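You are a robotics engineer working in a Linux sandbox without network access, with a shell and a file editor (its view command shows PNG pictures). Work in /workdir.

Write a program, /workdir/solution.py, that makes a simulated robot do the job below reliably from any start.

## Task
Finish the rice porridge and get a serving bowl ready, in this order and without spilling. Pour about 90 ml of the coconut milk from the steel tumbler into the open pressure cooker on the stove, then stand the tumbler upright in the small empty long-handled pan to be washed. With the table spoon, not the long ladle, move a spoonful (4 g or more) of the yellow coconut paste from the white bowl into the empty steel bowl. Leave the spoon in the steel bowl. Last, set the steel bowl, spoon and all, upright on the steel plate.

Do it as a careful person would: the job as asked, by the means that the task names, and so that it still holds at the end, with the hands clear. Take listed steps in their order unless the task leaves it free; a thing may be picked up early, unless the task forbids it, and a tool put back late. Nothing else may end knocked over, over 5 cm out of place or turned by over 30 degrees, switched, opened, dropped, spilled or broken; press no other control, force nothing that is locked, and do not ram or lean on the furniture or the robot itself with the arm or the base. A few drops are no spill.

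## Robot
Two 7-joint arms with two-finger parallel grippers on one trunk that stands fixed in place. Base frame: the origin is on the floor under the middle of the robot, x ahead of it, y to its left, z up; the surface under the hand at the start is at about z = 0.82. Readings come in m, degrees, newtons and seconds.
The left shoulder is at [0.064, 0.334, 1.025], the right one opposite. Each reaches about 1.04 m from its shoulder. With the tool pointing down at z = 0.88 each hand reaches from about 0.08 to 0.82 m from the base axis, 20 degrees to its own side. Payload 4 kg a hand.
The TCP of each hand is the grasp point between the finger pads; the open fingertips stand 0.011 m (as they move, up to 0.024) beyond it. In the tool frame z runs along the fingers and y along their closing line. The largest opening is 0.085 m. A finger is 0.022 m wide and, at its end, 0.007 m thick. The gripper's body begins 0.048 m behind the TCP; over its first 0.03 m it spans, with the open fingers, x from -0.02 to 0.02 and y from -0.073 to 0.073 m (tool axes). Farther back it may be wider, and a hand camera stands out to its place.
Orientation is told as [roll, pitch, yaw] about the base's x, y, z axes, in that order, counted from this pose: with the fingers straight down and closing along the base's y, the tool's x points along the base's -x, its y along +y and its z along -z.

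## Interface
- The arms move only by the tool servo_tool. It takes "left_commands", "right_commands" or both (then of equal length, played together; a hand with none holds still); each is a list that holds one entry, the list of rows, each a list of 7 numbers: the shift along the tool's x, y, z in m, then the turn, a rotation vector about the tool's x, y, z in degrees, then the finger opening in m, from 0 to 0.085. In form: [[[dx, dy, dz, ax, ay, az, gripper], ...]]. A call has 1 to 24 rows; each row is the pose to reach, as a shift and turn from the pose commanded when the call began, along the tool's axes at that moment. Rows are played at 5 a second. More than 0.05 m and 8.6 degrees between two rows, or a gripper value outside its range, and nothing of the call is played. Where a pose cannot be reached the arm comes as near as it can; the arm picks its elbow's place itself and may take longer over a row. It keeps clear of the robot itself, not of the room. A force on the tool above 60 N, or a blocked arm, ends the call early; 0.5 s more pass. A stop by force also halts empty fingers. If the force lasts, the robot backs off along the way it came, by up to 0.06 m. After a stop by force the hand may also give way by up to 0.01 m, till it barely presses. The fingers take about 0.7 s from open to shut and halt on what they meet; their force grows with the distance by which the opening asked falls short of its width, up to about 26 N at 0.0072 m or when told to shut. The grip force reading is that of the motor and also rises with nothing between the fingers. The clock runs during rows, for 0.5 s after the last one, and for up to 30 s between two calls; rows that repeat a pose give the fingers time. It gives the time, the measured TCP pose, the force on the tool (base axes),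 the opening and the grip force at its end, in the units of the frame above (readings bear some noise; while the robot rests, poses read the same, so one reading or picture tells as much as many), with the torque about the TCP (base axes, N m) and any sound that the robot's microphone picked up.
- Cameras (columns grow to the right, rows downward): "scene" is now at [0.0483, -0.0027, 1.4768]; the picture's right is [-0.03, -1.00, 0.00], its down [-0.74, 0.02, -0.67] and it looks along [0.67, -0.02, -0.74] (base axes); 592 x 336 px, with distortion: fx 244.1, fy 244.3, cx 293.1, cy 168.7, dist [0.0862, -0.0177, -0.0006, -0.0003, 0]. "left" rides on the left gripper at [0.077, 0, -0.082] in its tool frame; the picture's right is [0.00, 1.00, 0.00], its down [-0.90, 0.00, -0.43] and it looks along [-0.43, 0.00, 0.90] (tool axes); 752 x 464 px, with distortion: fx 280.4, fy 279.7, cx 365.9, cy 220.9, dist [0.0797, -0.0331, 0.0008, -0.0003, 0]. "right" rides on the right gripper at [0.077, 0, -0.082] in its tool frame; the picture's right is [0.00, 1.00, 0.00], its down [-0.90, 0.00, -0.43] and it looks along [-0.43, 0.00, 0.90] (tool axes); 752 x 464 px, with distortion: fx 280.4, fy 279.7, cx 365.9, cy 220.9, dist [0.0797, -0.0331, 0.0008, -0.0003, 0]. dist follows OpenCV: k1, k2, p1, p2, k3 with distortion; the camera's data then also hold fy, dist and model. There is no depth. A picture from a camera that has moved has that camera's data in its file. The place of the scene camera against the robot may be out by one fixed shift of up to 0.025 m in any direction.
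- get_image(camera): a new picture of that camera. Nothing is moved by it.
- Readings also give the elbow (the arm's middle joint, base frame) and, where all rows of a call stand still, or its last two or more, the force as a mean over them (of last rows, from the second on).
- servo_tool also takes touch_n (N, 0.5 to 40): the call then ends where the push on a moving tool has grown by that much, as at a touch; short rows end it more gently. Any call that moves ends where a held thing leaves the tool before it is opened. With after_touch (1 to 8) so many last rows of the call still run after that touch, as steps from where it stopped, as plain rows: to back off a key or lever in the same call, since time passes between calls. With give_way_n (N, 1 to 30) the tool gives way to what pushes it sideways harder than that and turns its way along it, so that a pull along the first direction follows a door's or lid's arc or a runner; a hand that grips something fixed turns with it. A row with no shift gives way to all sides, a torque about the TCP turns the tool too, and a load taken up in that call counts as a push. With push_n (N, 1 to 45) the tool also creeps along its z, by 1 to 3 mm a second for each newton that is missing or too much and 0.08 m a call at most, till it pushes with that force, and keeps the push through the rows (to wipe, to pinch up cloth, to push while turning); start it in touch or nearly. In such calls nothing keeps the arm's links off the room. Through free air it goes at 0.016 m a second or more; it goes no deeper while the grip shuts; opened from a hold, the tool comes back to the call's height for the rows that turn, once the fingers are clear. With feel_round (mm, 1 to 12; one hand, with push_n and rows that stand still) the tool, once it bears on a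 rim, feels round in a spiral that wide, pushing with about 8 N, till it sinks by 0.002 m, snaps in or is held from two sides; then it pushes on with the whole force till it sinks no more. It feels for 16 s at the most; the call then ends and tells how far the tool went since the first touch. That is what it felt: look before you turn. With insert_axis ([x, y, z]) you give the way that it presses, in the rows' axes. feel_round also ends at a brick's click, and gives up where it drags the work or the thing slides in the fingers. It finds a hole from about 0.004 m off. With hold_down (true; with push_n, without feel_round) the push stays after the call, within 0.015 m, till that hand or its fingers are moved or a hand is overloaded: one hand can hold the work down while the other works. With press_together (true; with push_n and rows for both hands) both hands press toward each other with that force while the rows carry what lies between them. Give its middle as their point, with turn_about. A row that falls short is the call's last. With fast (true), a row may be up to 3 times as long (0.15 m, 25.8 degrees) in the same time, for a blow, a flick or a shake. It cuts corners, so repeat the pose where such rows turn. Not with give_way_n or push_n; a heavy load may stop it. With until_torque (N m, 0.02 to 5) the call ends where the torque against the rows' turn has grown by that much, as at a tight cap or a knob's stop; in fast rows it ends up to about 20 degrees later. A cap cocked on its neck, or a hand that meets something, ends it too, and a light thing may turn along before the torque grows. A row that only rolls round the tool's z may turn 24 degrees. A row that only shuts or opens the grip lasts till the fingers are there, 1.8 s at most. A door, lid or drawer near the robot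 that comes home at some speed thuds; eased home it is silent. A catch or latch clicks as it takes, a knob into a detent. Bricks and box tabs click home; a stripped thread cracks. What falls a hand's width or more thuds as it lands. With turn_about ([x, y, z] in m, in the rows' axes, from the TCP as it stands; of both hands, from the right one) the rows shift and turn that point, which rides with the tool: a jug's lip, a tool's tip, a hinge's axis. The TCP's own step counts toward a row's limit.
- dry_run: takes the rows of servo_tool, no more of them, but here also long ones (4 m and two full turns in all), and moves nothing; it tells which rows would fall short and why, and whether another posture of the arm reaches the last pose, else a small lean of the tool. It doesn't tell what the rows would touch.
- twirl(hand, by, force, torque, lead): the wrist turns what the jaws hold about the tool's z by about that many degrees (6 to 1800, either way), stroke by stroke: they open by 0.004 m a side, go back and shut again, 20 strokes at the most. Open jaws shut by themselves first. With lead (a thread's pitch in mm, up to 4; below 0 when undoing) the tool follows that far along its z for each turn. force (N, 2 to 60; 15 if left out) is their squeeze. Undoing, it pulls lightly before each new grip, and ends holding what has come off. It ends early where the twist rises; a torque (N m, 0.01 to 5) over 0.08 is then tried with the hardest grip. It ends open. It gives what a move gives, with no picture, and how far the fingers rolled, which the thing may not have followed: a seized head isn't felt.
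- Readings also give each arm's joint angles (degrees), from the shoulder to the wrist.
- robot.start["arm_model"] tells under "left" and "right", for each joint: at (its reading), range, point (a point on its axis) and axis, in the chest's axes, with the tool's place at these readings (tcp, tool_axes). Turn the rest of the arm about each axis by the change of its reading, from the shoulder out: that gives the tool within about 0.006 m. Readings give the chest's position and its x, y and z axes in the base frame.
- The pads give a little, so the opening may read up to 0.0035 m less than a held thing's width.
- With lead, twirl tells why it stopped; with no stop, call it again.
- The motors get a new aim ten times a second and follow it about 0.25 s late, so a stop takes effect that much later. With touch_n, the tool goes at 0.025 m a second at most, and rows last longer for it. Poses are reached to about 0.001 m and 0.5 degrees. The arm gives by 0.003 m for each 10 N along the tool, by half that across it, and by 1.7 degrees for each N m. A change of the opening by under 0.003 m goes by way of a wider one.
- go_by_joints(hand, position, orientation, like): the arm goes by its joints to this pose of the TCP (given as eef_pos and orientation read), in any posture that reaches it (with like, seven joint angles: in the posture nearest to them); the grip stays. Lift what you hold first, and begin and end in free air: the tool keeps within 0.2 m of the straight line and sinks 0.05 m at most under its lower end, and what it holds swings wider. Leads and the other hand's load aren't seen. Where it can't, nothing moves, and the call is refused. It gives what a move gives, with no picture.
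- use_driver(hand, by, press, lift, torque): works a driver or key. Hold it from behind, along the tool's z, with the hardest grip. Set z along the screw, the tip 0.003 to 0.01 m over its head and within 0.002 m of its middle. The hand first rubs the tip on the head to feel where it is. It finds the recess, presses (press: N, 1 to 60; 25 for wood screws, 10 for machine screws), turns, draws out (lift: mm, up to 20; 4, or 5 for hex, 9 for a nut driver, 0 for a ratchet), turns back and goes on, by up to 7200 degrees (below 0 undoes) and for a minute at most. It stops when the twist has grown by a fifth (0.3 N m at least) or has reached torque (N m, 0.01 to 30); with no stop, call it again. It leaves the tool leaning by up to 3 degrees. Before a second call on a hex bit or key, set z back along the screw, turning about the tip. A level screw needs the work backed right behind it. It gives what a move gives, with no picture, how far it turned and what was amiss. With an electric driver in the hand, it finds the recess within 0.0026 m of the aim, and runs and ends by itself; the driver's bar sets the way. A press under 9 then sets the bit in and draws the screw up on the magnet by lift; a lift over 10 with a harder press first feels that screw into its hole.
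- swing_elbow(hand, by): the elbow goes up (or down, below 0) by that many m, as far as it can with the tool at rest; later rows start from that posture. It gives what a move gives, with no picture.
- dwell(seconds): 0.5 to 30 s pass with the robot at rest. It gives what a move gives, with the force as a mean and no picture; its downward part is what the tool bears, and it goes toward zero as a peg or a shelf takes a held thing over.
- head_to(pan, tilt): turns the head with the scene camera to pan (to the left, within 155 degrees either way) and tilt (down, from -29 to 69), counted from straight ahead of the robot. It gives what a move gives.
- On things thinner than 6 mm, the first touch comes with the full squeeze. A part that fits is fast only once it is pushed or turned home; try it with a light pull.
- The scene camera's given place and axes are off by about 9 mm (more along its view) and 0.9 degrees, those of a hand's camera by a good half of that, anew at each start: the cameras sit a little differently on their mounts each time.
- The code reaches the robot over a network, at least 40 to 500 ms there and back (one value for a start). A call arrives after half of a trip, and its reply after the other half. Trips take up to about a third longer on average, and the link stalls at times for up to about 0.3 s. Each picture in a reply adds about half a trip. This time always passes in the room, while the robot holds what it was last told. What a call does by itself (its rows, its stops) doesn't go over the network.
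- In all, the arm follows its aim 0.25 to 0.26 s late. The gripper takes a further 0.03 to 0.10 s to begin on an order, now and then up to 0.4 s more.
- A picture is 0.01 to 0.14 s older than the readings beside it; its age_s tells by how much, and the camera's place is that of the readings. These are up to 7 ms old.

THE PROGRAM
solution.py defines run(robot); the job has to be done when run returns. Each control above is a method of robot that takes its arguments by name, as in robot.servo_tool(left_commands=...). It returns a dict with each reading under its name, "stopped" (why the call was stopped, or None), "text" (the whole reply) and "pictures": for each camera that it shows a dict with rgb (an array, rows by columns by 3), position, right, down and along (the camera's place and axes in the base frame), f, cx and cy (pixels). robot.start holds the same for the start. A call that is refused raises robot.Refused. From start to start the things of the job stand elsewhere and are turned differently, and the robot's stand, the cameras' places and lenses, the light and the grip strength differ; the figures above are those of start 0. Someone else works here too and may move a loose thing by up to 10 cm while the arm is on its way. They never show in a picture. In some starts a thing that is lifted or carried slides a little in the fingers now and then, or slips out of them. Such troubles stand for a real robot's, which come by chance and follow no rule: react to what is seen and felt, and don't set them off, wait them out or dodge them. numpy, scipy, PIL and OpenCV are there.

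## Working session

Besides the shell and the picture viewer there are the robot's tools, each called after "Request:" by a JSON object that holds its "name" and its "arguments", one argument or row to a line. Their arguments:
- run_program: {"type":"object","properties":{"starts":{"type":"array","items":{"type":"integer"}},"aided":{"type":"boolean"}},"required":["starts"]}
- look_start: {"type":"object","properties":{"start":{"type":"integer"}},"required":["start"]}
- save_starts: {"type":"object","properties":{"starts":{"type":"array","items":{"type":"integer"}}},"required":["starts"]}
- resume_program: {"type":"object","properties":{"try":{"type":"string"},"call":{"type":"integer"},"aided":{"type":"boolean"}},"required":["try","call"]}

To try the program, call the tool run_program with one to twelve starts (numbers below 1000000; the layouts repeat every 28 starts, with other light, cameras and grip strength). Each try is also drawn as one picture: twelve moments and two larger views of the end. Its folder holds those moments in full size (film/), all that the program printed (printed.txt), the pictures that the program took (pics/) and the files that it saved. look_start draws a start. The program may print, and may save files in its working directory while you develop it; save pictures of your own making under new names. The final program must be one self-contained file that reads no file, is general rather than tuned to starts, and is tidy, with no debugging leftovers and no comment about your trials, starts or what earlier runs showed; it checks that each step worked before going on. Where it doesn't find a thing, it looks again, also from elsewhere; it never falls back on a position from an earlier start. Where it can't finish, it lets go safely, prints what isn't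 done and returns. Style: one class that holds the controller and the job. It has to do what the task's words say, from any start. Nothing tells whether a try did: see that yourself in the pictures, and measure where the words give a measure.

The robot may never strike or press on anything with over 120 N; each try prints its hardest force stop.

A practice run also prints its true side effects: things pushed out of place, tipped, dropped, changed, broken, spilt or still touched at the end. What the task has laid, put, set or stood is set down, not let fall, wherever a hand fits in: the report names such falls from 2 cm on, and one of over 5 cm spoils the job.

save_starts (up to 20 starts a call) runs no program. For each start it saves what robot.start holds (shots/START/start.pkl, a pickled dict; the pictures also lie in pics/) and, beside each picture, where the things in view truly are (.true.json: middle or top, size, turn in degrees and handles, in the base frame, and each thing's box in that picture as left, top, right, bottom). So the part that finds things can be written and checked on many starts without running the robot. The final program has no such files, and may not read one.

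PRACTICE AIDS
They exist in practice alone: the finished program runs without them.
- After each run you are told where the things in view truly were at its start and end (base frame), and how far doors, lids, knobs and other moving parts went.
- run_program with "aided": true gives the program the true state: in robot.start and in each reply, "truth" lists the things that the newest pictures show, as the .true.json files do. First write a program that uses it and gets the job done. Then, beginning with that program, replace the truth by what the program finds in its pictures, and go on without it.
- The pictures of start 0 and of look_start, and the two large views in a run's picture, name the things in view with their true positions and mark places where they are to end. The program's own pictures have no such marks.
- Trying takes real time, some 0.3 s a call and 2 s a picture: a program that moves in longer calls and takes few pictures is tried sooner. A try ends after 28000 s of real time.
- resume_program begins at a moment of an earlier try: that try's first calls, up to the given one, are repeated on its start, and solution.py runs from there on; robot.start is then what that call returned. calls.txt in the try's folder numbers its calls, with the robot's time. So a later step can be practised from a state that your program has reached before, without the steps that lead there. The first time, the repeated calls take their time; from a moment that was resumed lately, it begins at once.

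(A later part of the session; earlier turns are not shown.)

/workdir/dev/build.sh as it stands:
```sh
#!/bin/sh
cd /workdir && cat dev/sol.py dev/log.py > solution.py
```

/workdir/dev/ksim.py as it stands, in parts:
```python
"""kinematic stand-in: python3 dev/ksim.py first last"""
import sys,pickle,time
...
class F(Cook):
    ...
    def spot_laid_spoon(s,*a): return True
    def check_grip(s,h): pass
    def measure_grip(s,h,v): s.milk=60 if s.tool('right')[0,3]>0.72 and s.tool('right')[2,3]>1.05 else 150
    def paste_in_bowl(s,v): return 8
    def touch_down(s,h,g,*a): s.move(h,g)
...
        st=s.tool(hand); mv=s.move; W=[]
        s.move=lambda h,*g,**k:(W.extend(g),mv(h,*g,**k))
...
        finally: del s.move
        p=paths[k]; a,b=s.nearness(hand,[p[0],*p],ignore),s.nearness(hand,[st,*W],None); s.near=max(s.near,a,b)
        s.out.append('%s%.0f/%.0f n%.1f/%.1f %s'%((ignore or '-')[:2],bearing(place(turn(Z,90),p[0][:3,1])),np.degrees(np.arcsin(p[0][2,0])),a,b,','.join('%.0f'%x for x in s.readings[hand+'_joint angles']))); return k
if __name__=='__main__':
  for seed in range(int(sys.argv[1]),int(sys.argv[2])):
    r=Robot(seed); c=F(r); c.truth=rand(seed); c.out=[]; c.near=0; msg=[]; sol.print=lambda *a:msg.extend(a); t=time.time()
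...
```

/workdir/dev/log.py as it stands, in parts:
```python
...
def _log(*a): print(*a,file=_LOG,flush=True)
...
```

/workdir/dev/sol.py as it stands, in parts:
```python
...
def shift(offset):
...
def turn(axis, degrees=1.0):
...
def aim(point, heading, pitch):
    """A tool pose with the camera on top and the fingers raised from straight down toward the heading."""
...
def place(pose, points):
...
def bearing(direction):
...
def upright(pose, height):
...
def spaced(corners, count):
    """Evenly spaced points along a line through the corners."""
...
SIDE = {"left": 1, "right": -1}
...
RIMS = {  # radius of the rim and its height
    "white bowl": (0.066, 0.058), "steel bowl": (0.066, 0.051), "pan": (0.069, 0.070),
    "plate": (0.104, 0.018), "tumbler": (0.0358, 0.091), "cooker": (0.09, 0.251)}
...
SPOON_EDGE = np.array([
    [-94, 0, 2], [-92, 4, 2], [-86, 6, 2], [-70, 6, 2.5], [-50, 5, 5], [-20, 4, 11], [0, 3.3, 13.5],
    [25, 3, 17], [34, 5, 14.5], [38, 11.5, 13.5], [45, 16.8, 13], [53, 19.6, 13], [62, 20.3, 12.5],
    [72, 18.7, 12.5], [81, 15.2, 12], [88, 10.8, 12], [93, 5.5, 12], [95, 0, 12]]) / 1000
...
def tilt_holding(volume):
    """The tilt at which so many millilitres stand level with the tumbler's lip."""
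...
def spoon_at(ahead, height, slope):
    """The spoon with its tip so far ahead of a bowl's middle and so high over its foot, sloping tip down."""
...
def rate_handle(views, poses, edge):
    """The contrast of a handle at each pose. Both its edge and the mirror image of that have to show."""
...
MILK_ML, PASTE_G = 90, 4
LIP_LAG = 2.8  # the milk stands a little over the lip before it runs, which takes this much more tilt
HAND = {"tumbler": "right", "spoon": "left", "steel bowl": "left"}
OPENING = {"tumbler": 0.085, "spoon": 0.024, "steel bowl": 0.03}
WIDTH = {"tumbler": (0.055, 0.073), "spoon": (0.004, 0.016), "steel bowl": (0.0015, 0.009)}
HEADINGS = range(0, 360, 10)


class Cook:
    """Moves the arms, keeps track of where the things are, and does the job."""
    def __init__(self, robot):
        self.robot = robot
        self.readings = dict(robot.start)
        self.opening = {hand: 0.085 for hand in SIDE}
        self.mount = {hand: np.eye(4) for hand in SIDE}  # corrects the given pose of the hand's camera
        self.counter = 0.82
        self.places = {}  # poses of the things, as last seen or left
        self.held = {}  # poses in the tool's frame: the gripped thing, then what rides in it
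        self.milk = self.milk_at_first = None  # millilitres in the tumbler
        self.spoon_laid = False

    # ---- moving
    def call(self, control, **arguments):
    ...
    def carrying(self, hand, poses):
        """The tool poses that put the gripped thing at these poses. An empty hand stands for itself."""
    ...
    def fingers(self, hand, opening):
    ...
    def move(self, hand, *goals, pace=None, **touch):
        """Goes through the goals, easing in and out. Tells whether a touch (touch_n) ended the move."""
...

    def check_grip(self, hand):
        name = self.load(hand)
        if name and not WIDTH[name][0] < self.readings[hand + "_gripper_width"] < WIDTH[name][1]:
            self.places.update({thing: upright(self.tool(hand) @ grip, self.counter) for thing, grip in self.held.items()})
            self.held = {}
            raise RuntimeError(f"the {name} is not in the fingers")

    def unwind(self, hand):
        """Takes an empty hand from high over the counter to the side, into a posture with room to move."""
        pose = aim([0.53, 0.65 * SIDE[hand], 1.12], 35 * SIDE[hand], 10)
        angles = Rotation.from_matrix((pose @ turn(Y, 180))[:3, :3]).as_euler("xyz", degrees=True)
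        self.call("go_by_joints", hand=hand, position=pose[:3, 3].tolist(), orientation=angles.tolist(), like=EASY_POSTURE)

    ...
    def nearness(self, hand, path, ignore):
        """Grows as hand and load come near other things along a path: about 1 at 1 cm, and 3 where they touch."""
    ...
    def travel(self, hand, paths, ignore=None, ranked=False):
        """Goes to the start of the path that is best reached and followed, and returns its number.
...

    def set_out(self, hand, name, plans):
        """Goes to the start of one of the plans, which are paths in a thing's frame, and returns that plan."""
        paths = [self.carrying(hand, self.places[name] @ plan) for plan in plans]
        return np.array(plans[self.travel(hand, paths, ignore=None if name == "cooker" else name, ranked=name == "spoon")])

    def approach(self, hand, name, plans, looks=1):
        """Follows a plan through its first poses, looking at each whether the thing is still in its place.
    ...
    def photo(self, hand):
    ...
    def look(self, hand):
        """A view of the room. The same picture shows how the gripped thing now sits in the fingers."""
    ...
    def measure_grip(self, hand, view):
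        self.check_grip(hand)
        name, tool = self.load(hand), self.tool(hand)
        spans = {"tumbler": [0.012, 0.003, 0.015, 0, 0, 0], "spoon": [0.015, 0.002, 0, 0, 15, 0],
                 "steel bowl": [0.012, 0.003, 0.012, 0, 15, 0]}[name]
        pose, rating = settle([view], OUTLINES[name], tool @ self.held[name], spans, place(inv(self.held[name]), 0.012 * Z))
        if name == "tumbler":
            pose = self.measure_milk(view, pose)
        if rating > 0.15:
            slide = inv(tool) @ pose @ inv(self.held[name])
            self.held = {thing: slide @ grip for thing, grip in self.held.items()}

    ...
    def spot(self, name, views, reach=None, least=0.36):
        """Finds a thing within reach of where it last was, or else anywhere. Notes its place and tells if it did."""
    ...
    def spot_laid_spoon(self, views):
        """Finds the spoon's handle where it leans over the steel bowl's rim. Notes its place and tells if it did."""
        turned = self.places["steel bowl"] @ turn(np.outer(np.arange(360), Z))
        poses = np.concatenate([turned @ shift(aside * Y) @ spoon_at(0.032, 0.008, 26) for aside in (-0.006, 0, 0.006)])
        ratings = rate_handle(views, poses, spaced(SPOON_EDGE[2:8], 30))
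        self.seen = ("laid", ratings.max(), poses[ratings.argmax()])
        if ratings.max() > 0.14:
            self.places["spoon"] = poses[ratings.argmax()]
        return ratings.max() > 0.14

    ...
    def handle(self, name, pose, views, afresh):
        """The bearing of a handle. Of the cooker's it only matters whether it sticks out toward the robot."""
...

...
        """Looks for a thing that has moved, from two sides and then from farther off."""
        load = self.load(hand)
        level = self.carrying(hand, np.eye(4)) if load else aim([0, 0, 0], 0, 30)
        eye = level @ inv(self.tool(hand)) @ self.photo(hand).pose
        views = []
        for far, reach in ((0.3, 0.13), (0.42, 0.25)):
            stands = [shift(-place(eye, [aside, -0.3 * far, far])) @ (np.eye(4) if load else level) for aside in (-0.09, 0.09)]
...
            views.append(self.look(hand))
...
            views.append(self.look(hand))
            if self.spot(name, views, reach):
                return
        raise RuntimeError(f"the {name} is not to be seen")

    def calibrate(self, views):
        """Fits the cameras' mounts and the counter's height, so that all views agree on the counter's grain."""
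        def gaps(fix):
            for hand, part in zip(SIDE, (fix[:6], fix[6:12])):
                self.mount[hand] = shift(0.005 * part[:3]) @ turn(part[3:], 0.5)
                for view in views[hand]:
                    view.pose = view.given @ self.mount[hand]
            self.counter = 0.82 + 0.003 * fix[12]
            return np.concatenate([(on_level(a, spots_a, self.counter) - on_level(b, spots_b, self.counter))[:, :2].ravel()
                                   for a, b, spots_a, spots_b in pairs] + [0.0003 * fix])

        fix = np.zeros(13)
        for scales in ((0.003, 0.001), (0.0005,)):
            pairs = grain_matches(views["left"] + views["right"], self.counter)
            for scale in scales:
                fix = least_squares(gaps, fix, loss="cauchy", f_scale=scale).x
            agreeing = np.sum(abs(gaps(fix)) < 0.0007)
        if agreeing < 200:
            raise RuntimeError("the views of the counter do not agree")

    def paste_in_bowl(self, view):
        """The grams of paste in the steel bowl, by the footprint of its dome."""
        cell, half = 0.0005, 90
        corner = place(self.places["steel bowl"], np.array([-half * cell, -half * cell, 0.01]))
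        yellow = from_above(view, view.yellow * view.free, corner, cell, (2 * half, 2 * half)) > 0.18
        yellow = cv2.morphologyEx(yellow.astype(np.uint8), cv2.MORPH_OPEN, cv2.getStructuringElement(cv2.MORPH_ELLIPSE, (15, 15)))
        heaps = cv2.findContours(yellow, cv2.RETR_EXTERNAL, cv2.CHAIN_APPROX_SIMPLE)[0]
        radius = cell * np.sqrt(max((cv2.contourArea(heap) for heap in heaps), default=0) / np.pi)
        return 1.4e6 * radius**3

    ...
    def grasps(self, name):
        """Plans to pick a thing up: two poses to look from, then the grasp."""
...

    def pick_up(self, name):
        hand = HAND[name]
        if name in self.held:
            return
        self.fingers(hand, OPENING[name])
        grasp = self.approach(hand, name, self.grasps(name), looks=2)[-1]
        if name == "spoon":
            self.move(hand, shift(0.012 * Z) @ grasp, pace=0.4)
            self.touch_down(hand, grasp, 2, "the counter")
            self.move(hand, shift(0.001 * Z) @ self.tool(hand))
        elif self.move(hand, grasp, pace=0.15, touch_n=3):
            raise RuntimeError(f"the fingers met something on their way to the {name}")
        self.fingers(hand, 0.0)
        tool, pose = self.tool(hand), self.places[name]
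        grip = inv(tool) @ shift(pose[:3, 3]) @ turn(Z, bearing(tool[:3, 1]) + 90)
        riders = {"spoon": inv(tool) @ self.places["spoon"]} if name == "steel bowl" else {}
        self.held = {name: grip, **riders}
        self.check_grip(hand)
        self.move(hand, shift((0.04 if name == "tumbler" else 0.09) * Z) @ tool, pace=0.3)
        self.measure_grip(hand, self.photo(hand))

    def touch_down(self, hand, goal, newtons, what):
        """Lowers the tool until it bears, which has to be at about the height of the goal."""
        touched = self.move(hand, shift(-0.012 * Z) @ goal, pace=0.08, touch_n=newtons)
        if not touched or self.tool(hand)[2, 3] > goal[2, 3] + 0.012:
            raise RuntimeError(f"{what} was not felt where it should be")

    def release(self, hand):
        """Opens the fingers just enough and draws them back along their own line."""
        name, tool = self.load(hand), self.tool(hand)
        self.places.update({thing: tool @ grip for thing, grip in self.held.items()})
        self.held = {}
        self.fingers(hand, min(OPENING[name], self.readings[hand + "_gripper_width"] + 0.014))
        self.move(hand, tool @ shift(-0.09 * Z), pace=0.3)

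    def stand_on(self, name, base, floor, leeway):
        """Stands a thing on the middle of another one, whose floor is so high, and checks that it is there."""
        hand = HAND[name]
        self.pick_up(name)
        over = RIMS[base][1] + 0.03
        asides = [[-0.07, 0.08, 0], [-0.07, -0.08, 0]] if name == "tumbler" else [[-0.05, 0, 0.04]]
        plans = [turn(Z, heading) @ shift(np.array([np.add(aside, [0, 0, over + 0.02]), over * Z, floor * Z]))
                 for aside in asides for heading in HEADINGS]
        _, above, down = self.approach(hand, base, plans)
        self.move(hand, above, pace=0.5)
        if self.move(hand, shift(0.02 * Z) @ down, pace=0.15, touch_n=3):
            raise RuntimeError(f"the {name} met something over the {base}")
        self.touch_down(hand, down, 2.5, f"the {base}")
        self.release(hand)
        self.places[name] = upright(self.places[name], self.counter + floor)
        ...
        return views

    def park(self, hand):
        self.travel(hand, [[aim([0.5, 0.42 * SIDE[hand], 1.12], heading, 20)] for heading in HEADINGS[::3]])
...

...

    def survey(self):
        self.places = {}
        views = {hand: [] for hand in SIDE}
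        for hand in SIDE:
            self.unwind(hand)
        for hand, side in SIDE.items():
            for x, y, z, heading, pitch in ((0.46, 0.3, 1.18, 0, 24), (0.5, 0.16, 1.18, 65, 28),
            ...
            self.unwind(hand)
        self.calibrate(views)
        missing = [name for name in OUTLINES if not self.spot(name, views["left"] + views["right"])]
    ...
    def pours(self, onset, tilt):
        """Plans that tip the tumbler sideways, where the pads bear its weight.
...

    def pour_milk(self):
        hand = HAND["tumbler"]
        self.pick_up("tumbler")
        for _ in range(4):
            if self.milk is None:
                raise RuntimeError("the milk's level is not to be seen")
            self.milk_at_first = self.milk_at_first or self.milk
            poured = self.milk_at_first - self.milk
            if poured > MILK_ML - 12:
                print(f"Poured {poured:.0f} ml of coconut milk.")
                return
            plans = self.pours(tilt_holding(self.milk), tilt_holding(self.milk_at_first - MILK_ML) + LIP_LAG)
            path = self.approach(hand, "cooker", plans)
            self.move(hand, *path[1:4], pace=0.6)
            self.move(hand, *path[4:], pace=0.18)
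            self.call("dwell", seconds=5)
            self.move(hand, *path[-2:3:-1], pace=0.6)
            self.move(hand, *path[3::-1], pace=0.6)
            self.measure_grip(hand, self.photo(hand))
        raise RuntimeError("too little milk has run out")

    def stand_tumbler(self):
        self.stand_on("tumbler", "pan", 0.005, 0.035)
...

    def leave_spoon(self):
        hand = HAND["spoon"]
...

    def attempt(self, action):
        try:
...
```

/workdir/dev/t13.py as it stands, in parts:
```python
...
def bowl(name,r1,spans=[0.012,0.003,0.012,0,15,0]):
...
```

```bash
cd /workdir && python3 - <<'E'
import re
s=open('dev/sol.py').read()
def rep(a,b):
    global s
    assert s.count(a)==1,(s.count(a),a)
    s=s.replace(a,b)
def between(a,b,new):
    global s
    i=s.index(a); j=s.index(b,i); s=s[:i]+new+s[j:]
rep('''        self.milk = self.milk_at_first = None  # millilitres in the tumbler
        self.spoon_laid = False
''','''        self.fallen = set()  # what has slipped out of the fingers
        self.milk = self.milk_to_keep = None  # millilitres in the tumbler
        self.spoon_laid = False
''')
between('    def check_grip','    def unwind','''    def check_grip(self, hand):
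        name = self.load(hand)
        if name and self.readings[hand + "_gripper_width"] < (0.04 if name == "tumbler" else 0.0012):
            self.places.update({thing: upright(self.tool(hand) @ grip, self.counter) for thing, grip in self.held.items()})
            self.fallen.add(name)
            self.held = {}
            raise RuntimeError(f"the {name} has slipped out of the fingers")

    def fits(self, hand, name):
        return WIDTH[name][0] < self.readings[hand + "_gripper_width"] < WIDTH[name][1]

''')
rep('''        name, tool = self.load(hand), self.tool(hand)
        spans = {"tumbler"''','''        name, tool = self.load(hand), self.tool(hand)
        if not self.fits(hand, name):
            self.put_back(hand)
            raise RuntimeError(f"the {name} has twisted in the fingers")
        spans = {"tumbler"''')
between('    def look_for','    def calibrate','''    def scan(self, hand):
        """Views of the whole counter, from an empty hand that starts and ends parked."""
        views, side = [], SIDE[hand]
        for x, y, z, heading, pitch in SCAN:
            self.move(hand, aim([x, y * side, z], heading * side, pitch))
            views.append(self.look(hand))
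        self.unwind(hand)
        return views

    def look_for(self, hand, name):
        """Looks for a thing from two sides, then from farther off, then everywhere. Returns the views that show it."""
        load = self.load(hand)
        level = self.carrying(hand, np.eye(4)) if load else aim([0, 0, 0], 0, 30)
        eye = level @ inv(self.tool(hand)) @ self.photo(hand).pose
        views = []
        for far, reach in ((0.3, 0.13), (0.42, 0.25)):
            stands = [shift(-place(eye, [aside, -0.3 * far, far])) @ (np.eye(4) if load else level) for aside in (-0.09, 0.09)]
            plan = self.set_out(hand, name, [turn(Z, heading) @ stands for heading in HEADINGS])
            views.append(self.look(hand))
            self.move(hand, self.carrying(hand, self.places[name] @ plan[1]))
            views.append(self.look(hand))
            if self.spot(name, views, reach):
                return views
        if not load:
            self.park(hand)
            views += self.scan(hand)
            if self.spot(name, views):
                return views
        raise RuntimeError(f"the {name} is not to be seen")

''')
rep('''HEADINGS = range(0, 360, 10)
''','''HEADINGS = range(0, 360, 10)
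SCAN = [(0.46, 0.3, 1.18, 0, 24), (0.5, 0.16, 1.18, 65, 28),  # x, y, z, heading and pitch of the left hand
        (0.57, 0.17, 1.26, -20, 52), (0.44, 0.34, 1.15, -70, 35)]
''')
between('    def survey','        self.calibrate(views)','''    def survey(self):
        self.places = {}
        for hand in SIDE:
            self.unwind(hand)
        views = {hand: self.scan(hand) for hand in SIDE}
''')
between('    def pick_up','    def touch_down','''    def pick_up(self, name):
        hand = HAND[name]
        if name in self.held:
            return
        self.fingers(hand, OPENING[name])
        grasp = self.approach(hand, name, self.grasps(name), looks=2)[-1]
        if name == "spoon":
            self.straddle_spoon(hand, grasp)
        elif self.move(hand, grasp, pace=0.15, touch_n=3):
            raise RuntimeError(f"the fingers met something on their way to the {name}")
        self.fingers(hand, 0.0)
        if not self.fits(hand, name):
            raise RuntimeError(f"the fingers have missed the {name}")
        tool, pose = self.tool(hand), self.places[name]
        grip = inv(tool) @ shift(pose[:3, 3]) @ turn(Z, bearing(tool[:3, 1]) + 90)
        riders = {"spoon": inv(tool) @ self.places["spoon"]} if name == "steel bowl" else {}
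        self.held = {name: grip, **riders}
        self.move(hand, shift(0.04 * Z) @ tool, pace=0.25)
        self.measure_grip(hand, self.photo(hand))

    def straddle_spoon(self, hand, grasp):
        """Brings the fingertips down to the counter on both sides of the handle."""
        if "spoon" in self.fallen:  # it may have come to rest askew, so the shut fingers first press it level
            self.fingers(hand, 0.0)
            self.move(hand, shift(0.02 * Z) @ grasp, pace=0.4)
            self.touch_down(hand, shift(0.006 * Z) @ grasp, 3, "the spoon")
            self.move(hand, shift(0.02 * Z) @ grasp)
            self.fingers(hand, OPENING["spoon"])
        self.move(hand, shift(0.012 * Z) @ grasp, pace=0.4)
        self.touch_down(hand, grasp, 2, "the counter")
        self.move(hand, shift(0.001 * Z) @ self.tool(hand))

''')
between('    def stand_on','    def park','''    def put_back(self, hand):
        """Sets the gripped thing down where it was picked up."""
        down = self.carrying(hand, self.places[self.load(hand)])
        self.travel(hand, [[shift(0.04 * Z) @ down]])
        self.move(hand, shift(-0.015 * Z) @ down, pace=0.1, touch_n=2)
        self.release(hand)

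    def stand_on(self, name, base, floor, leeway):
        """Stands a thing on the middle of another one, whose floor is so high. Returns views that show it there."""
        hand = HAND[name]
        if name in self.held or norm((self.places[name] - self.places[base])[:2, 3]) > leeway:
            self.pick_up(name)
            over = RIMS[base][1] + 0.03
            asides = [[-0.07, 0.08, 0], [-0.07, -0.08, 0]] if name == "tumbler" else [[-0.05, 0, 0.04]]
            retreat = floor * Z - 0.17 * self.held[name][2, :3]
            plans = [turn(Z, heading) @ shift(np.array([np.add(aside, [0, 0, over + 0.02]), over * Z, floor * Z, retreat]))
                     for aside in asides for heading in HEADINGS]
            _, above, down, _ = self.approach(hand, base, plans)
            self.move(hand, above)
            if self.move(hand, shift(0.02 * Z) @ down, pace=0.15, touch_n=3):
                raise RuntimeError(f"the {name} met something over the {base}")
            self.touch_down(hand, down, 2.5, f"the {base}")
            self.release(hand)
            self.places[name] = upright(self.places[name], self.counter + floor)
            views = [self.look(hand)]
            self.move(hand, self.tool(hand) @ shift(-0.08 * Z))
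            views.append(self.look(hand))
        else:
            views = self.look_for(hand, base)
        for thing in (name, base):
            if not self.spot(thing, views, 0.015, least=0.2):  # steel on steel shows faint edges
                views = self.look_for(hand, thing)
        if norm((self.places[name] - self.places[base])[:2, 3]) > leeway:
            raise RuntimeError(f"the {name} does not stand on the {base}")
        return views

''')
between('    def pour_milk','    def stand_tumbler','''    def pour_milk(self):
        hand = HAND["tumbler"]
        self.pick_up("tumbler")
        for further in (0, 2, 4, 6):
            self.measure_grip(hand, self.photo(hand))
            if self.milk is None:
                raise RuntimeError("the milk's level is not to be seen")
            keep = self.milk_to_keep or self.milk - MILK_ML
            if self.milk < keep + 15:
                print(f"Poured {MILK_ML + keep - self.milk:.0f} ml of coconut milk.")
                return
            path = self.approach(hand, "cooker", self.pours(tilt_holding(self.milk), tilt_holding(keep) + LIP_LAG + further))
            self.move(hand, *path[1:4])
            self.milk_to_keep = keep
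            self.move(hand, *path[4:], pace=0.18)
            self.call("dwell", seconds=5)
            self.move(hand, *path[-2:3:-1])
            self.move(hand, *path[3::-1])
        raise RuntimeError("too little milk has run out")

''')
between('    def leave_spoon','    def attempt','''    def lay_spoon(self, bowl):
        """Leans the spoon against a bowl's rim, with its tip on the floor."""
        hand = HAND["spoon"]
        lay = [spoon_at(0.055, 0.1, 0), spoon_at(0.032, 0.06, 24), spoon_at(0.032, 0.022, 25), spoon_at(0.032, 0.008, 25)]
        path = self.approach(hand, bowl, [turn(Z, heading) @ lay for heading in HEADINGS])
        self.move(hand, *path[1:3])
        self.move(hand, path[3], pace=0.06, touch_n=1.5)
        self.release(hand)

    def leave_spoon(self):
        hand, views = HAND["spoon"], []
        if "spoon" in self.held:
            self.lay_spoon("steel bowl")
            views.append(self.look(hand))
            self.move(hand, shift(0.06 * Z) @ self.tool(hand))
            views.append(self.look(hand))
        self.check_spoon(views)

    def check_spoon(self, views):
        """Makes sure that the spoon is in the steel bowl. If it is not, it is picked up for another try."""
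        self.spoon_laid = self.spot_laid_spoon(views) or self.spot_laid_spoon(self.look_for(HAND["spoon"], "steel bowl"))
        if not self.spoon_laid:
            self.places["spoon"] = upright(self.places["spoon"], self.counter)
            self.fallen.add("spoon")
            self.pick_up("spoon")
            raise RuntimeError("the spoon was not in the steel bowl")

    def serve_bowl(self):
        if not self.spoon_laid:
            self.leave_spoon()
        self.check_spoon(self.stand_on("steel bowl", "plate", 0.002, 0.03))
        self.park(HAND["steel bowl"])

    def back_off(self):
        """After trouble, opens empty fingers and lifts whichever hand is low."""
        for hand in SIDE:
            if not self.load(hand) and self.opening[hand] == 0:
                self.fingers(hand, min(0.085, self.readings[hand + "_gripper_width"] + 0.025))
            if self.tool(hand)[2, 3] < self.counter + 0.13:
                self.move(hand, shift(0.05 * Z) @ self.tool(hand), pace=0.4)

    def let_go(self):
        """Sets down what is held, the spoon in the paste's own bowl, and takes the hands clear."""
        if self.load(HAND["spoon"]) == "spoon":
            self.attempt(lambda: self.lay_spoon("white bowl"))
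        for hand in SIDE:
            if self.load(hand):
                self.put_back(hand)
            if self.places:
                self.park(hand)

''')
rep('''        ratings = rate_handle(views, poses, spaced(SPOON_EDGE[2:8], 30))
''','''        ratings = rate_handle(views, poses, spaced(SPOON_EDGE[2:8], 30)) if views else np.zeros(1)
''')
open('dev/sol.py','w').write(s)
l=open('dev/log.py').read()
i=l.index('    def set_out'); j=l.index('    def paste_in_bowl')
l=l[:i]+'''    def travel(s,hand,paths,ignore=None,ranked=False):
        st=s.tool(hand); mv=s.move; W=[]; t0=s.readings['time']
        s.move=lambda h,*g,**k:(W.extend(g),_log('%.0f'%s.readings['time'],'go way near %.1f'%s.nearness(hand,[st,*g],None)),mv(h,*g,**k))
        try: k=super().travel(hand,paths,ignore,ranked)
        finally: del s.move
        p=paths[k]
        _log('%.0f'%s.readings['time'],'at',ignore,'heading %.0f pitch %.0f'%(bearing(place(turn(Z,90),p[0][:3,1])),np.degrees(np.arccos(-p[0][2,2]))),'near %.1f'%s.nearness(hand,[p[0],*p],ignore),s.readings[hand+'_joint angles'])
        return k
'''+l[j:]
open('dev/log.py','w').write(l)
k=open('dev/ksim.py').read()
k=k.replace("    def check_grip(s,h): pass\n","    def check_grip(s,h): pass\n    def fits(s,h,n): return True\n")
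open('dev/ksim.py','w').write(k)
E
dev/kk.sh 44 56; dev/build.sh
```

```text
12 fail 0 trouble 0 elbow<1.1 0 q2<-20 0 room<6 0 no>0 0 near>1.5 2
47 elbow 1.23 q2 -5 room 8 no 0 near 5.8 19s  
53 elbow 1.25 q2 -8 room 8 no 0 near 2.0 16s  
```

Request:
{"name": "run_program", "arguments": {
  "starts": [4,8,9,12,14,15],
  "aided": true
}}

```text
start 4: the program ran to its end; ended at 345 s after 150 calls; force stops 0; side effects: none; picture: runs/014_start4/film.png
truly, at the start (base frame, m): tumbler of coconut milk middle [0.65, -0.034, 0.866], turned 116.0 degrees; pressure cooker middle [0.843, 0.058, 1.003], turned -90.0 degrees; milk pan middle [0.445, -0.362, 0.869], turned -176.0 degrees; spoon middle [0.336, 0.264, 0.829], turned 87.0 degrees; white bowl of coconut paste middle [0.542, 0.133, 0.85], turned -137.0 degrees; steel bowl middle [0.451, 0.522, 0.845], turned 158.0 degrees; steel plate top [0.4, -0.09, 0.821], turned -90.0 degrees; ladle middle [0.368, -0.627, 0.825], turned -89.0 degrees; steel plate middle [0.4, -0.09, 0.83], turned -90.0 degrees; right burner knob middle [0.716, -0.291, 0.873], turned to 0.0 degrees (shut 0.0, open 180.0)
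truly, at the end (base frame, m): tumbler of coconut milk middle [0.518, -0.362, 0.871], turned 25.0 degrees; pressure cooker middle [0.843, 0.058, 1.003], turned -90.0 degrees; milk pan middle [0.445, -0.362, 0.869], turned -176.0 degrees; spoon middle [0.355, -0.075, 0.868], turned -20.0 degrees; white bowl of coconut paste middle [0.542, 0.133, 0.85], turned -137.0 degrees; steel bowl middle [0.399, -0.093, 0.849], turned 16.0 degrees; steel plate top [0.4, -0.09, 0.821], turned -90.0 degrees; ladle middle [0.368, -0.627, 0.825], turned -89.0 degrees; onion middle [0.48, -0.88, 0.859], turned -90.0 degrees; garlic bulb middle [0.51, -0.95, 0.846], turned -50.0 degrees; ginger root middle [0.41, -0.94, 0.834], turned -10.0 degrees; top left drawer unit drawer middle [0.514, 0.787, 0.708], slid to 0.0 (shut 0.0, open 0.475)
truly, parts that move: right burner knob turns from 0 (shut) to 180 (open) degrees: 0 at the start, 0 to 0 on the way, 0 at the end; top left drawer unit drawer slides from 0 (shut) to 475 (open) mm: 0 at the start, 0 to 0 on the way, 0 at the end; left burner knob turns from 0 (shut) to 180 (open) degrees: 0 at the start, 0 to 0 on the way, 0 at the end; lighter button slides from 0 (shut) to 14 (open) mm: -0 at the start, -0 to -0 on the way, -0 at the end; left pot cupboard door turns from 0 (shut) to 108 (open) degrees: 0 at the start, 0 to 0 on the way, 0 at the end; right pot cupboard door turns from 0 (shut) to 108 (open) degrees: 0 at the start, 0 to 0 on the way, 0 at the end; second left drawer unit drawer slides from 0 (shut) to 475 (open) mm: 0 at the start, 0 to 0 on the way, 0 at the end
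Poured 95 ml of coconut milk.
Moved about 13 g of coconut paste.
The job is done.

start 8: the program ran to its end; ended at 385 s after 190 calls; force stops 0; side effects: none; picture: runs/014_start8/film.png
truly, at the start (base frame, m): tumbler of coconut milk middle [0.67, 0.119, 0.866], turned -32.0 degrees; pressure cooker middle [0.893, 0.058, 1.003], turned -90.0 degrees; milk pan middle [0.554, -0.327, 0.869], turned 163.0 degrees; spoon middle [0.499, 0.102, 0.829], turned 23.0 degrees; white bowl of coconut paste middle [0.577, 0.326, 0.85], turned -77.0 degrees; steel bowl middle [0.509, 0.508, 0.845], turned -26.0 degrees; steel plate top [0.45, -0.09, 0.821], turned -90.0 degrees; ladle middle [0.418, -0.627, 0.825], turned -89.0 degrees; steel plate middle [0.45, -0.09, 0.83], turned -90.0 degrees
truly, at the end (base frame, m): tumbler of coconut milk middle [0.623, -0.359, 0.871], turned 18.0 degrees; pressure cooker middle [0.893, 0.058, 1.003], turned -90.0 degrees; milk pan middle [0.554, -0.327, 0.869], turned 163.0 degrees; spoon middle [0.414, -0.049, 0.87], turned -52.0 degrees; white bowl of coconut paste middle [0.577, 0.326, 0.85], turned -77.0 degrees; steel bowl middle [0.449, -0.092, 0.849], turned -156.0 degrees; steel plate top [0.45, -0.09, 0.821], turned -90.0 degrees; ladle middle [0.418, -0.627, 0.825], turned -89.0 degrees; onion middle [0.53, -0.88, 0.859], turned -90.0 degrees; garlic bulb middle [0.56, -0.95, 0.846], turned -50.0 degrees; ginger root middle [0.46, -0.94, 0.834], turned -10.0 degrees; top left drawer unit drawer middle [0.564, 0.787, 0.708], slid to 0.0 (shut 0.0, open 0.475)
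truly, parts that move: top left drawer unit drawer slides from 0 (shut) to 475 (open) mm: 0 at the start, 0 to 0 on the way, 0 at the end; left burner knob turns from 0 (shut) to 180 (open) degrees: 0 at the start, 0 to 0 on the way, 0 at the end; right burner knob turns from 0 (shut) to 180 (open) degrees: 0 at the start, 0 to 0 on the way, 0 at the end; lighter button slides from 0 (shut) to 14 (open) mm: -0 at the start, -0 to -0 on the way, -0 at the end; gas cock turns from 0 (shut) to 90 (open) degrees: 90 at the start, 90 to 90 on the way, 90 at the end; right pot cupboard door turns from 0 (shut) to 108 (open) degrees: 0 at the start, 0 to 0 on the way, 0 at the end; second left drawer unit drawer slides from 0 (shut) to 475 (open) mm: 0 at the start, 0 to 0 on the way, 0 at the end; left store cupboard door turns from 0 (shut) to 108 (open) degrees: 0 at the start, 0 to 0 on the way, 0 at the end
Trouble: the tumbler has slipped out of the fingers.
Poured 92 ml of coconut milk.
Moved about 10 g of coconut paste.
The job is done.

start 9: the program ran to its end; ended at 323 s after 148 calls; force stops 0; side effects: none; picture: runs/014_start9/film.png
truly, at the start (base frame, m): tumbler of coconut milk middle [0.512, -0.047, 0.866], turned -5.0 degrees; pressure cooker middle [0.843, 0.058, 1.003], turned -90.0 degrees; milk pan middle [0.587, -0.305, 0.869], turned -90.0 degrees; spoon middle [0.386, 0.061, 0.829], turned 106.0 degrees; white bowl of coconut paste middle [0.472, 0.26, 0.85], turned 117.0 degrees; steel bowl middle [0.464, 0.491, 0.845], turned -127.0 degrees; steel plate top [0.382, -0.284, 0.821], turned -97.0 degrees; steel plate middle [0.382, -0.284, 0.83], turned -97.0 degrees; ladle middle [0.368, -0.627, 0.825], turned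 -89.0 degrees; right burner knob middle [0.716, -0.291, 0.873], turned to 0.0 degrees (shut 0.0, open 180.0)
truly, at the end (base frame, m): tumbler of coconut milk middle [0.591, -0.231, 0.871], turned -134.0 degrees; pressure cooker middle [0.843, 0.058, 1.003], turned -90.0 degrees; milk pan middle [0.587, -0.305, 0.869], turned -90.0 degrees; spoon middle [0.33, -0.283, 0.869], turned 1.0 degrees; white bowl of coconut paste middle [0.472, 0.26, 0.85], turned 117.0 degrees; steel bowl middle [0.384, -0.282, 0.849], turned 113.0 degrees; steel plate top [0.382, -0.284, 0.821], turned -97.0 degrees; ladle middle [0.368, -0.627, 0.825], turned -89.0 degrees; onion middle [0.48, -0.88, 0.859], turned -90.0 degrees; garlic bulb middle [0.51, -0.95, 0.846], turned -50.0 degrees; ginger root middle [0.41, -0.94, 0.834], turned -10.0 degrees; top left drawer unit drawer middle [0.514, 0.787, 0.708], slid to 0.0 (shut 0.0, open 0.475)
truly, parts that move: right burner knob turns from 0 (shut) to 180 (open) degrees: 0 at the start, 0 to 0 on the way, 0 at the end; top left drawer unit drawer slides from 0 (shut) to 475 (open) mm: 0 at the start, 0 to 0 on the way, 0 at the end; left burner knob turns from 0 (shut) to 180 (open) degrees: 0 at the start, 0 to 0 on the way, 0 at the end; lighter button slides from 0 (shut) to 14 (open) mm: -0 at the start, -0 to -0 on the way, -0 at the end; right pot cupboard door turns from 0 (shut) to 108 (open) degrees: 0 at the start, 0 to 0 on the way, 0 at the end; left pot cupboard door turns from 0 (shut) to 108 (open) degrees: 0 at the start, 0 to 0 on the way, 0 at the end; left store cupboard door turns from 0 (shut) to 108 (open) degrees: 0 at the start, 0 to 0 on the way, 0 at the end
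Poured 92 ml of coconut milk.
Moved about 17 g of coconut paste.
The job is done.

start 12: the program ran to its end; ended at 344 s after 162 calls; force stops 0; side effects: none; picture: runs/014_start12/film.png
truly, at the start (base frame, m): tumbler of coconut milk middle [0.564, 0.015, 0.866], turned -176.0 degrees; pressure cooker middle [0.893, 0.058, 1.003], turned -90.0 degrees; milk pan middle [0.57, -0.497, 0.869], turned -98.0 degrees; spoon middle [0.397, 0.313, 0.829], turned -150.0 degrees; white bowl of coconut paste middle [0.441, 0.049, 0.85], turned -3.0 degrees; steel bowl middle [0.524, 0.515, 0.845], turned -40.0 degrees; steel plate top [0.425, -0.158, 0.821], turned 102.0 degrees; steel plate middle [0.425, -0.158, 0.83], turned 102.0 degrees; ladle middle [0.418, -0.627, 0.825], turned -89.0 degrees
truly, at the end (base frame, m): tumbler of coconut milk middle [0.585, -0.422, 0.871], turned 8.0 degrees; pressure cooker middle [0.893, 0.058, 1.003], turned -90.0 degrees; milk pan middle [0.57, -0.497, 0.869], turned -98.0 degrees; spoon middle [0.476, -0.148, 0.869], turned -165.0 degrees; white bowl of coconut paste middle [0.441, 0.049, 0.85], turned -3.0 degrees; steel bowl middle [0.428, -0.162, 0.849], turned -156.0 degrees; steel plate top [0.425, -0.158, 0.821], turned 102.0 degrees; ladle middle [0.418, -0.627, 0.825], turned -89.0 degrees; onion middle [0.53, -0.88, 0.859], turned -90.0 degrees; garlic bulb middle [0.56, -0.95, 0.846], turned -50.0 degrees; ginger root middle [0.46, -0.94, 0.834], turned -10.0 degrees; top left drawer unit drawer middle [0.564, 0.787, 0.708], slid to 0.0 (shut 0.0, open 0.475)
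truly, parts that move: top left drawer unit drawer slides from 0 (shut) to 475 (open) mm: 0 at the start, 0 to 0 on the way, 0 at the end; left burner knob turns from 0 (shut) to 180 (open) degrees: 0 at the start, 0 to 0 on the way, 0 at the end; right burner knob turns from 0 (shut) to 180 (open) degrees: 0 at the start, 0 to 0 on the way, 0 at the end; lighter button slides from 0 (shut) to 14 (open) mm: -0 at the start, -0 to -0 on the way, -0 at the end; left pot cupboard door turns from 0 (shut) to 108 (open) degrees: 0 at the start, 0 to 0 on the way, 0 at the end; second left drawer unit drawer slides from 0 (shut) to 475 (open) mm: 0 at the start, 0 to 0 on the way, 0 at the end; right pot cupboard door turns from 0 (shut) to 108 (open) degrees: 0 at the start, 0 to 0 on the way, 0 at the end
Poured 80 ml of coconut milk.
Moved about 9 g of coconut paste.
The job is done.

start 14: the program ran to its end; ended at 309 s after 148 calls; force stops 0; side effects: none; picture: runs/014_start14/film.png
truly, at the start (base frame, m): tumbler of coconut milk middle [0.645, -0.105, 0.866], turned -35.0 degrees; pressure cooker middle [0.893, 0.008, 1.003], turned -90.0 degrees; milk pan middle [0.661, -0.456, 0.869], turned -84.0 degrees; spoon middle [0.373, 0.051, 0.829], turned -99.0 degrees; white bowl of coconut paste middle [0.544, 0.281, 0.85], turned -97.0 degrees; steel bowl middle [0.567, 0.501, 0.845], turned 56.0 degrees; steel plate top [0.421, -0.228, 0.821], turned -77.0 degrees; steel plate middle [0.421, -0.228, 0.83], turned -77.0 degrees; right burner knob middle [0.766, -0.341, 0.873], turned to 0.0 degrees (shut 0.0, open 180.0); lighter button middle [0.817, -0.182, 0.916], slid to -0.0 (shut 0.0, open 0.014); ladle middle [0.418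, -0.677, 0.825], turned -89.0 degrees
truly, at the end (base frame, m): tumbler of coconut milk middle [0.658, -0.381, 0.871], turned -149.0 degrees; pressure cooker middle [0.893, 0.008, 1.003], turned -90.0 degrees; milk pan middle [0.661, -0.456, 0.869], turned -84.0 degrees; spoon middle [0.469, -0.212, 0.869], turned -163.0 degrees; white bowl of coconut paste middle [0.544, 0.281, 0.85], turned -97.0 degrees; steel bowl middle [0.42, -0.227, 0.849], turned -45.0 degrees; steel plate top [0.421, -0.228, 0.821], turned -77.0 degrees; ladle middle [0.418, -0.677, 0.825], turned -89.0 degrees; onion middle [0.53, -0.93, 0.859], turned -90.0 degrees; top left drawer unit drawer middle [0.564, 0.737, 0.708], slid to 0.0 (shut 0.0, open 0.475); garlic bulb middle [0.56, -1.0, 0.846], turned -50.0 degrees
truly, parts that move: right burner knob turns from 0 (shut) to 180 (open) degrees: 0 at the start, 0 to 0 on the way, 0 at the end; lighter button slides from 0 (shut) to 14 (open) mm: -0 at the start, -0 to -0 on the way, -0 at the end; top left drawer unit drawer slides from 0 (shut) to 475 (open) mm: 0 at the start, 0 to 0 on the way, 0 at the end; left burner knob turns from 0 (shut) to 180 (open) degrees: 0 at the start, 0 to 0 on the way, 0 at the end; right pot cupboard door turns from 0 (shut) to 108 (open) degrees: 0 at the start, 0 to 0 on the way, 0 at the end; left pot cupboard door turns from 0 (shut) to 108 (open) degrees: 0 at the start, 0 to 0 on the way, 0 at the end; second left drawer unit drawer slides from 0 (shut) to 475 (open) mm: 0 at the start, 0 to 0 on the way, 0 at the end; left store cupboard door turns from 0 (shut) to 108 (open) degrees: 0 at the start, 0 to 0 on the way, 0 at the end
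Poured 91 ml of coconut milk.
Moved about 10 g of coconut paste.
The job is done.

start 15: the program ran to its end; ended at 313 s after 147 calls; force stops 0; side effects: none; picture: runs/014_start15/film.png
truly, at the start (base frame, m): tumbler of coconut milk middle [0.666, -0.126, 0.866], turned -88.0 degrees; pressure cooker middle [0.843, 0.008, 1.003], turned -90.0 degrees; milk pan middle [0.565, -0.45, 0.869], turned -108.0 degrees; spoon middle [0.353, 0.068, 0.829], turned -32.0 degrees; white bowl of coconut paste middle [0.547, 0.19, 0.85], turned -7.0 degrees; steel bowl middle [0.444, 0.382, 0.845], turned 41.0 degrees; steel plate top [0.4, -0.14, 0.821], turned -90.0 degrees; right burner knob middle [0.716, -0.341, 0.873], turned to 0.0 degrees (shut 0.0, open 180.0); lighter button middle [0.767, -0.182, 0.916], slid to -0.0 (shut 0.0, open 0.014); steel plate middle [0.4, -0.14, 0.83], turned -90.0 degrees; gas lighter middle [0.855, -0.189, 0.915], turned -94.0 degrees; ladle middle [0.368, -0.677, 0.825], turned -89.0 degrees
truly, at the end (base frame, m): tumbler of coconut milk middle [0.594, -0.38, 0.871], turned -157.0 degrees; pressure cooker middle [0.843, 0.008, 1.003], turned -90.0 degrees; milk pan middle [0.565, -0.45, 0.869], turned -108.0 degrees; spoon middle [0.441, -0.106, 0.87], turned -141.0 degrees; white bowl of coconut paste middle [0.547, 0.19, 0.85], turned -7.0 degrees; steel bowl middle [0.399, -0.141, 0.849], turned 1.0 degrees; steel plate top [0.4, -0.14, 0.821], turned -90.0 degrees; ladle middle [0.368, -0.677, 0.825], turned -89.0 degrees; onion middle [0.48, -0.93, 0.859], turned -90.0 degrees; top left drawer unit drawer middle [0.514, 0.737, 0.708], slid to 0.0 (shut 0.0, open 0.475); right burner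 knob middle [0.716, -0.341, 0.873], turned to 0.0 degrees (shut 0.0, open 180.0); garlic bulb middle [0.51, -1.0, 0.846], turned -50.0 degrees
truly, parts that move: right burner knob turns from 0 (shut) to 180 (open) degrees: 0 at the start, 0 to 0 on the way, 0 at the end; lighter button slides from 0 (shut) to 14 (open) mm: -0 at the start, -0 to -0 on the way, -0 at the end; top left drawer unit drawer slides from 0 (shut) to 475 (open) mm: 0 at the start, 0 to 0 on the way, 0 at the end; left burner knob turns from 0 (shut) to 180 (open) degrees: 0 at the start, 0 to 0 on the way, 0 at the end; right pot cupboard door turns from 0 (shut) to 108 (open) degrees: 0 at the start, 0 to 0 on the way, 0 at the end; left pot cupboard door turns from 0 (shut) to 108 (open) degrees: 0 at the start, 0 to 0 on the way, 0 at the end; second left drawer unit drawer slides from 0 (shut) to 475 (open) mm: 0 at the start, 0 to 0 on the way, 0 at the end
Poured 87 ml of coconut milk.
Moved about 14 g of coconut paste.
The job is done.
```

```bash
cd /workdir && sed -E 's/ +/ /g' runs/014_start8/log.txt | grep -v " pic " | cut -c1-190 | head -90
```

```text
0 == survey call 0
 counter 0.8208
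 spot white bowl 8 None True 0.88 [0.575 0.326] 0 err [-1.66 0.08] yaw -77
 spot steel bowl 8 None True 0.82 [0.508 0.506] 0 err [-0.87 -1.67] yaw -26
 spot pan 8 None True 0.64 [ 0.624 -0.351] 163 err [-0.673 1.79 ] yaw 163
 spot plate 8 None True 0.85 [ 0.449 -0.089] 0 err [-0.77 0.66] yaw -90
 spot tumbler 8 None True 0.80 [0.669 0.12 ] 0 err [-0.67 0.77] yaw -32
 spot cooker 8 None True 0.62 [0.95 0.05] 156 err [-0.93 0.98] yaw -90
 spot spoon 8 None True 0.63 [0.5 0.103] 24 err [1.063 0.835] yaw 23
69 == pour_milk call 28
93 go way near 0.0
99 at tumbler heading 80 pitch 53 near 0.1 [-15.9, 53.4, -49.7, 78.9, -17.0, 38.1, 80.4]
 spot tumbler 1 0.015 True 0.77 [0.67 0.119] 0 err [-0.04 -0.02] yaw -32
 spot tumbler 1 0.015 True 0.78 [0.67 0.119] 0 err [ 0.01 -0.5 ] yaw -32
 grip tumbler [ 0.335 -1.75 -0.125] [0. 0.167 0. ] w 0.0656 milk 149.9 err [-0.386 -0.436 0.462] tilt 0/0
 grip tumbler [ 0.179 -0.35 0.125] [0. 0.013 0. ] w 0.0656 milk 150.7 err [-0.008 -0.308 0.587] tilt 0/0
 dry_run says no: heading 53 [-0.2, 61.7, -45.1, 67.7, -15.2, 33.0, 75.7] right hand would fall short: row 21, 22 (row 21: joint 4 at its end (1 is at the shoulder); short by 0.009 m and 4.0
 dry_run says no: heading 73 [-0.2, 61.7, -45.1, 67.7, -15.2, 33.0, 75.7] right hand would fall short: row 17, 18, 19, 20, 21 (row 17: joint 4 at its end (1 is at the shoulder); short by 0.0
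 dry_run says no: heading 53 [-0.2, 61.7, -45.1, 67.7, -15.2, 33.0, 75.7] right hand would fall short: row 21, 22 (row 21: joint 4 at its end (1 is at the shoulder); short by 0.009 m and 4.0
 dry_run says no: heading 53 [-0.2, 61.7, -45.1, 67.7, -15.2, 33.0, 75.7] right hand would fall short: row 22, 23 (row 22: joint 4 at its end (1 is at the shoulder); short by 0.013 m and 8.0
 dry_run says no: heading 73 [-0.2, 61.7, -45.1, 67.7, -15.2, 33.0, 75.7] right hand would fall short: row 17, 18, 19, 20, 21 (row 17: joint 4 at its end (1 is at the shoulder); short by 0.0
 dry_run says no: heading 43 [-0.2, 61.7, -45.1, 67.7, -15.2, 33.0, 75.7] right hand would fall short: row 21, 22, 23, 24 (row 21: joint 4 at its end (1 is at the shoulder); short by 0.011 m
 dry_run says no: heading 43 [-0.2, 61.7, -45.1, 67.7, -15.2, 33.0, 75.7] right hand would fall short: row 20, 21, 22, 23, 24 (row 20: joint 4 at its end (1 is at the shoulder); short by 0.0
 dry_run says no: heading 43 [-0.2, 61.7, -45.1, 67.7, -15.2, 33.0, 75.7] right hand would fall short: row 20, 21, 22, 23, 24 (row 20: joint 4 at its end (1 is at the shoulder); short by 0.0
115 go way near 3.3
121 stop stopped in row 8 (right hand): the held thing left the tool; the comma [[0.6702, 0.1172, 1.0549], [0.8, 0.4, 1.3], 0.0002]
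121 TROUBLE the tumbler has slipped out of the fingers call 53 [(0.0852, [-36.5, 28.8, -4.3, 55.6, 2.4, 85.7, -2.1]), (0.0002, [2.2, 51.6, -42.8, 59.1, -15.1, 45.8, 65.3])]
121 == back_off call 53
123 == pour_milk call 54
125 go way near 1.6
129 at tumbler heading 70 pitch 53 near 0.0 [-17.7, 48.8, -51.9, 91.7, -19.9, 21.4, 75.6]
 spot tumbler 1 0.015 False 0.33 [0.688 0.116] 0 err [-6.213 -1.218] yaw -23
134 go way near 0.0
137 at tumbler heading 80 pitch 30 near 0.0 [5.5, 58.4, -29.5, 31.2, -1.4, 79.0, 61.3]
 spot tumbler 2 0.13 True 0.78 [0.694 0.118] 0 err [-0.363 0.802] yaw -23
142 go way near 0.0
150 at tumbler heading 20 pitch 53 near 0.1 [34.2, 32.2, -20.0, 105.3, 103.7, 32.4, -117.1]
 spot tumbler 1 0.015 True 0.70 [0.693 0.117] 0 err [-0.643 0.282] yaw -23
 spot tumbler 1 0.015 True 0.76 [0.694 0.117] 0 err [-0.153 -0.358] yaw -23
 grip tumbler [-2.609 1.55 0.742] [-0. 2.903 0. ] w 0.0642 milk 151.4 err [-0.88 -0.011 -0.834] tilt 4/3
 grip tumbler [0.084 0.05 0.376] [-0. 0.199 -0. ] w 0.0642 milk 149.2 err [-0.651 0.127 -0.372] tilt 4/3
166 go way near 0.2
177 at None heading 46 pitch 56 near 0.7 [-6.6, 57.4, -70.2, 39.9, 38.8, 48.6, 18.7]
 grip tumbler [-2.632 -0.275 0.493] [-0. 2.917 -0. ] w 0.0634 milk 150.0 err [-0.473 -0.154 -0.256] tilt 3/3
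 spot cooker 1 0.015 True 0.61 [0.945 0.047] 156 err [-6.41 -2.22] yaw -90
 grip tumbler [-1.2 0.175 3.064] [0. 2.142 0. ] w 0.0634 milk 56.8 err [-0.531 -1.014 -0.535] tilt 3/2
201 == stand_tumbler call 96
201 go way near 0.0
212 at pan heading 63 pitch 61 near 1.6 [-64.3, 81.7, -96.4, 65.5, 30.2, 69.7, 67.0]
 grip tumbler [-1.156 0.2 1.086] [ 0. 2.492 -0. ] w 0.0627 milk 55.9 err [-0.893 -0.188 -0.633] tilt 3/3
 spot pan 1 0.015 True 0.42 [ 0.625 -0.353] 163 err [ 0.147 -0.19 ] yaw 163
222 stop stopped in row 7 (right hand): the force on the tool changed by as muc [[0.6226, -0.3598, 0.8899], [0.0, 0.8, -0.6], 0.0627]
 spot tumbler 2 0.015 True 0.36 [ 0.626 -0.359] 0 err [ 3.188 -0.316] yaw 18
 spot pan 2 0.015 True 0.67 [ 0.625 -0.353] 165 err [-0.233 -0.24 ] yaw 163
230 go way near 0.0
235 at None heading 60 pitch 20 near 0.0 [-68.6, 42.5, -92.8, 76.0, 29.3, 88.0, 44.5]
240 == move_paste call 114
241 go way near 0.0
245 at spoon heading 24 pitch 36 near 0.0 [32.1, 21.4, -27.9, 104.1, 52.4, 63.7, -109.8]
 spot spoon 1 0.015 True 0.59 [0.499 0.102] 23 err [0.484 0.051] yaw 23
 spot spoon 1 0.015 True 0.56 [0.499 0.102] 23 err [ 0.296 -0.392] yaw 23
256 stop stopped in row 7 (left hand): the force on the tool changed by as much [[0.4612, 0.0842, 0.8459], [-0.6, 0.4, 0.7], 0.0244]
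 grip spoon [-0.414 -1.017 0.452] [-0. -0.75 0. ] w 0.0102 err [-0.813 -1.048 0.867] tilt 0/1
262 go way near 0.0
268 at white bowl heading 40 pitch 35 near 0.0 [15.1, 20.5, -16.5, 116.0, 58.2, 47.3, -112.1]
 grip spoon [-0. 0.633 -0. ] [-0. -0. -0.] w 0.0102 err [-0.803 -0.252 1.568] tilt 1/0
 spot white bowl 1 0.015 True 0.81 [0.576 0.325] 0 err [-1.47 -1.5 ] yaw -77
285 go way near 0.2
292 at steel bowl heading 80 pitch 35 near 0.0 [13.7, 25.8, 3.5, 108.1, 43.4, 55.2, -118.6]
 grip spoon [ 1.911 -0.333 0.074] [ 0. -0.125 -0. ] w 0.0102 err [0.398 1.091 0.438] tilt 2/0
 spot steel bowl 1 0.015 True 0.78 [0.508 0.506] 0 err [-1.03 -2.24] yaw -26
 grip spoon [ 1.267 0.133 -0.233] [ 0. 0.375 -0. ] w 0.0102 err [-0.225 2.429 0.357] tilt 2/1
 paste 10.3
308 == leave_spoon call 146
308 go way near 0.0
311 at steel bowl heading 80 pitch 36 near 0.0 [15.0, 26.0, 4.5, 107.9, 42.6, 55.2, -118.9]
 grip spoon [-2.369 0.9 0.894] [-0. -1.375 0. ] w 0.0102 err [-0.237 -0.146 1.628] tilt 2/1
 spot steel bowl 1 0.015 True 0.79 [0.508 0.506] 0 err [-0.93 -2.5 ] yaw -26
319 stop stopped in row 8 (left hand): the force on the tool changed by as much [[0.4952, 0.4221, 0.9004], [-0.1, 0.4, 0.5], 0.0102]
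 laid 2 True 0.36 yaw 82 true 80 27
327 == serve_bowl call 159
328 go way near 0.0
333 at steel bowl heading 90 pitch 34 near 0.1 [6.9, 48.8, 4.1, 50.0, 26.1, 98.8, -89.1]
 laid 1 True 0.23 yaw 79 true 80 27
 spot steel bowl 1 0.015 True 0.71 [0.51 0.507] 0 err [ 0.74 -0.89] yaw -26
 laid 1 True 0.24 yaw 81 true 80 27
 spot steel bowl 1 0.015 True 0.64 [0.51 0.507] 0 err [ 1.01 -1.19] yaw -26
 grip steel bowl [-0.449 0.85 -0.569] [0. 1.5 0. ] w 0.0066 err [-1.039 0.419 -0.491] tilt 1/2
346 go way near 0.0
357 at plate heading -40 pitch 35 near 0.0 [48.4, 25.3, -32.0, 103.7, 60.3, 53.1, -69.4]
```

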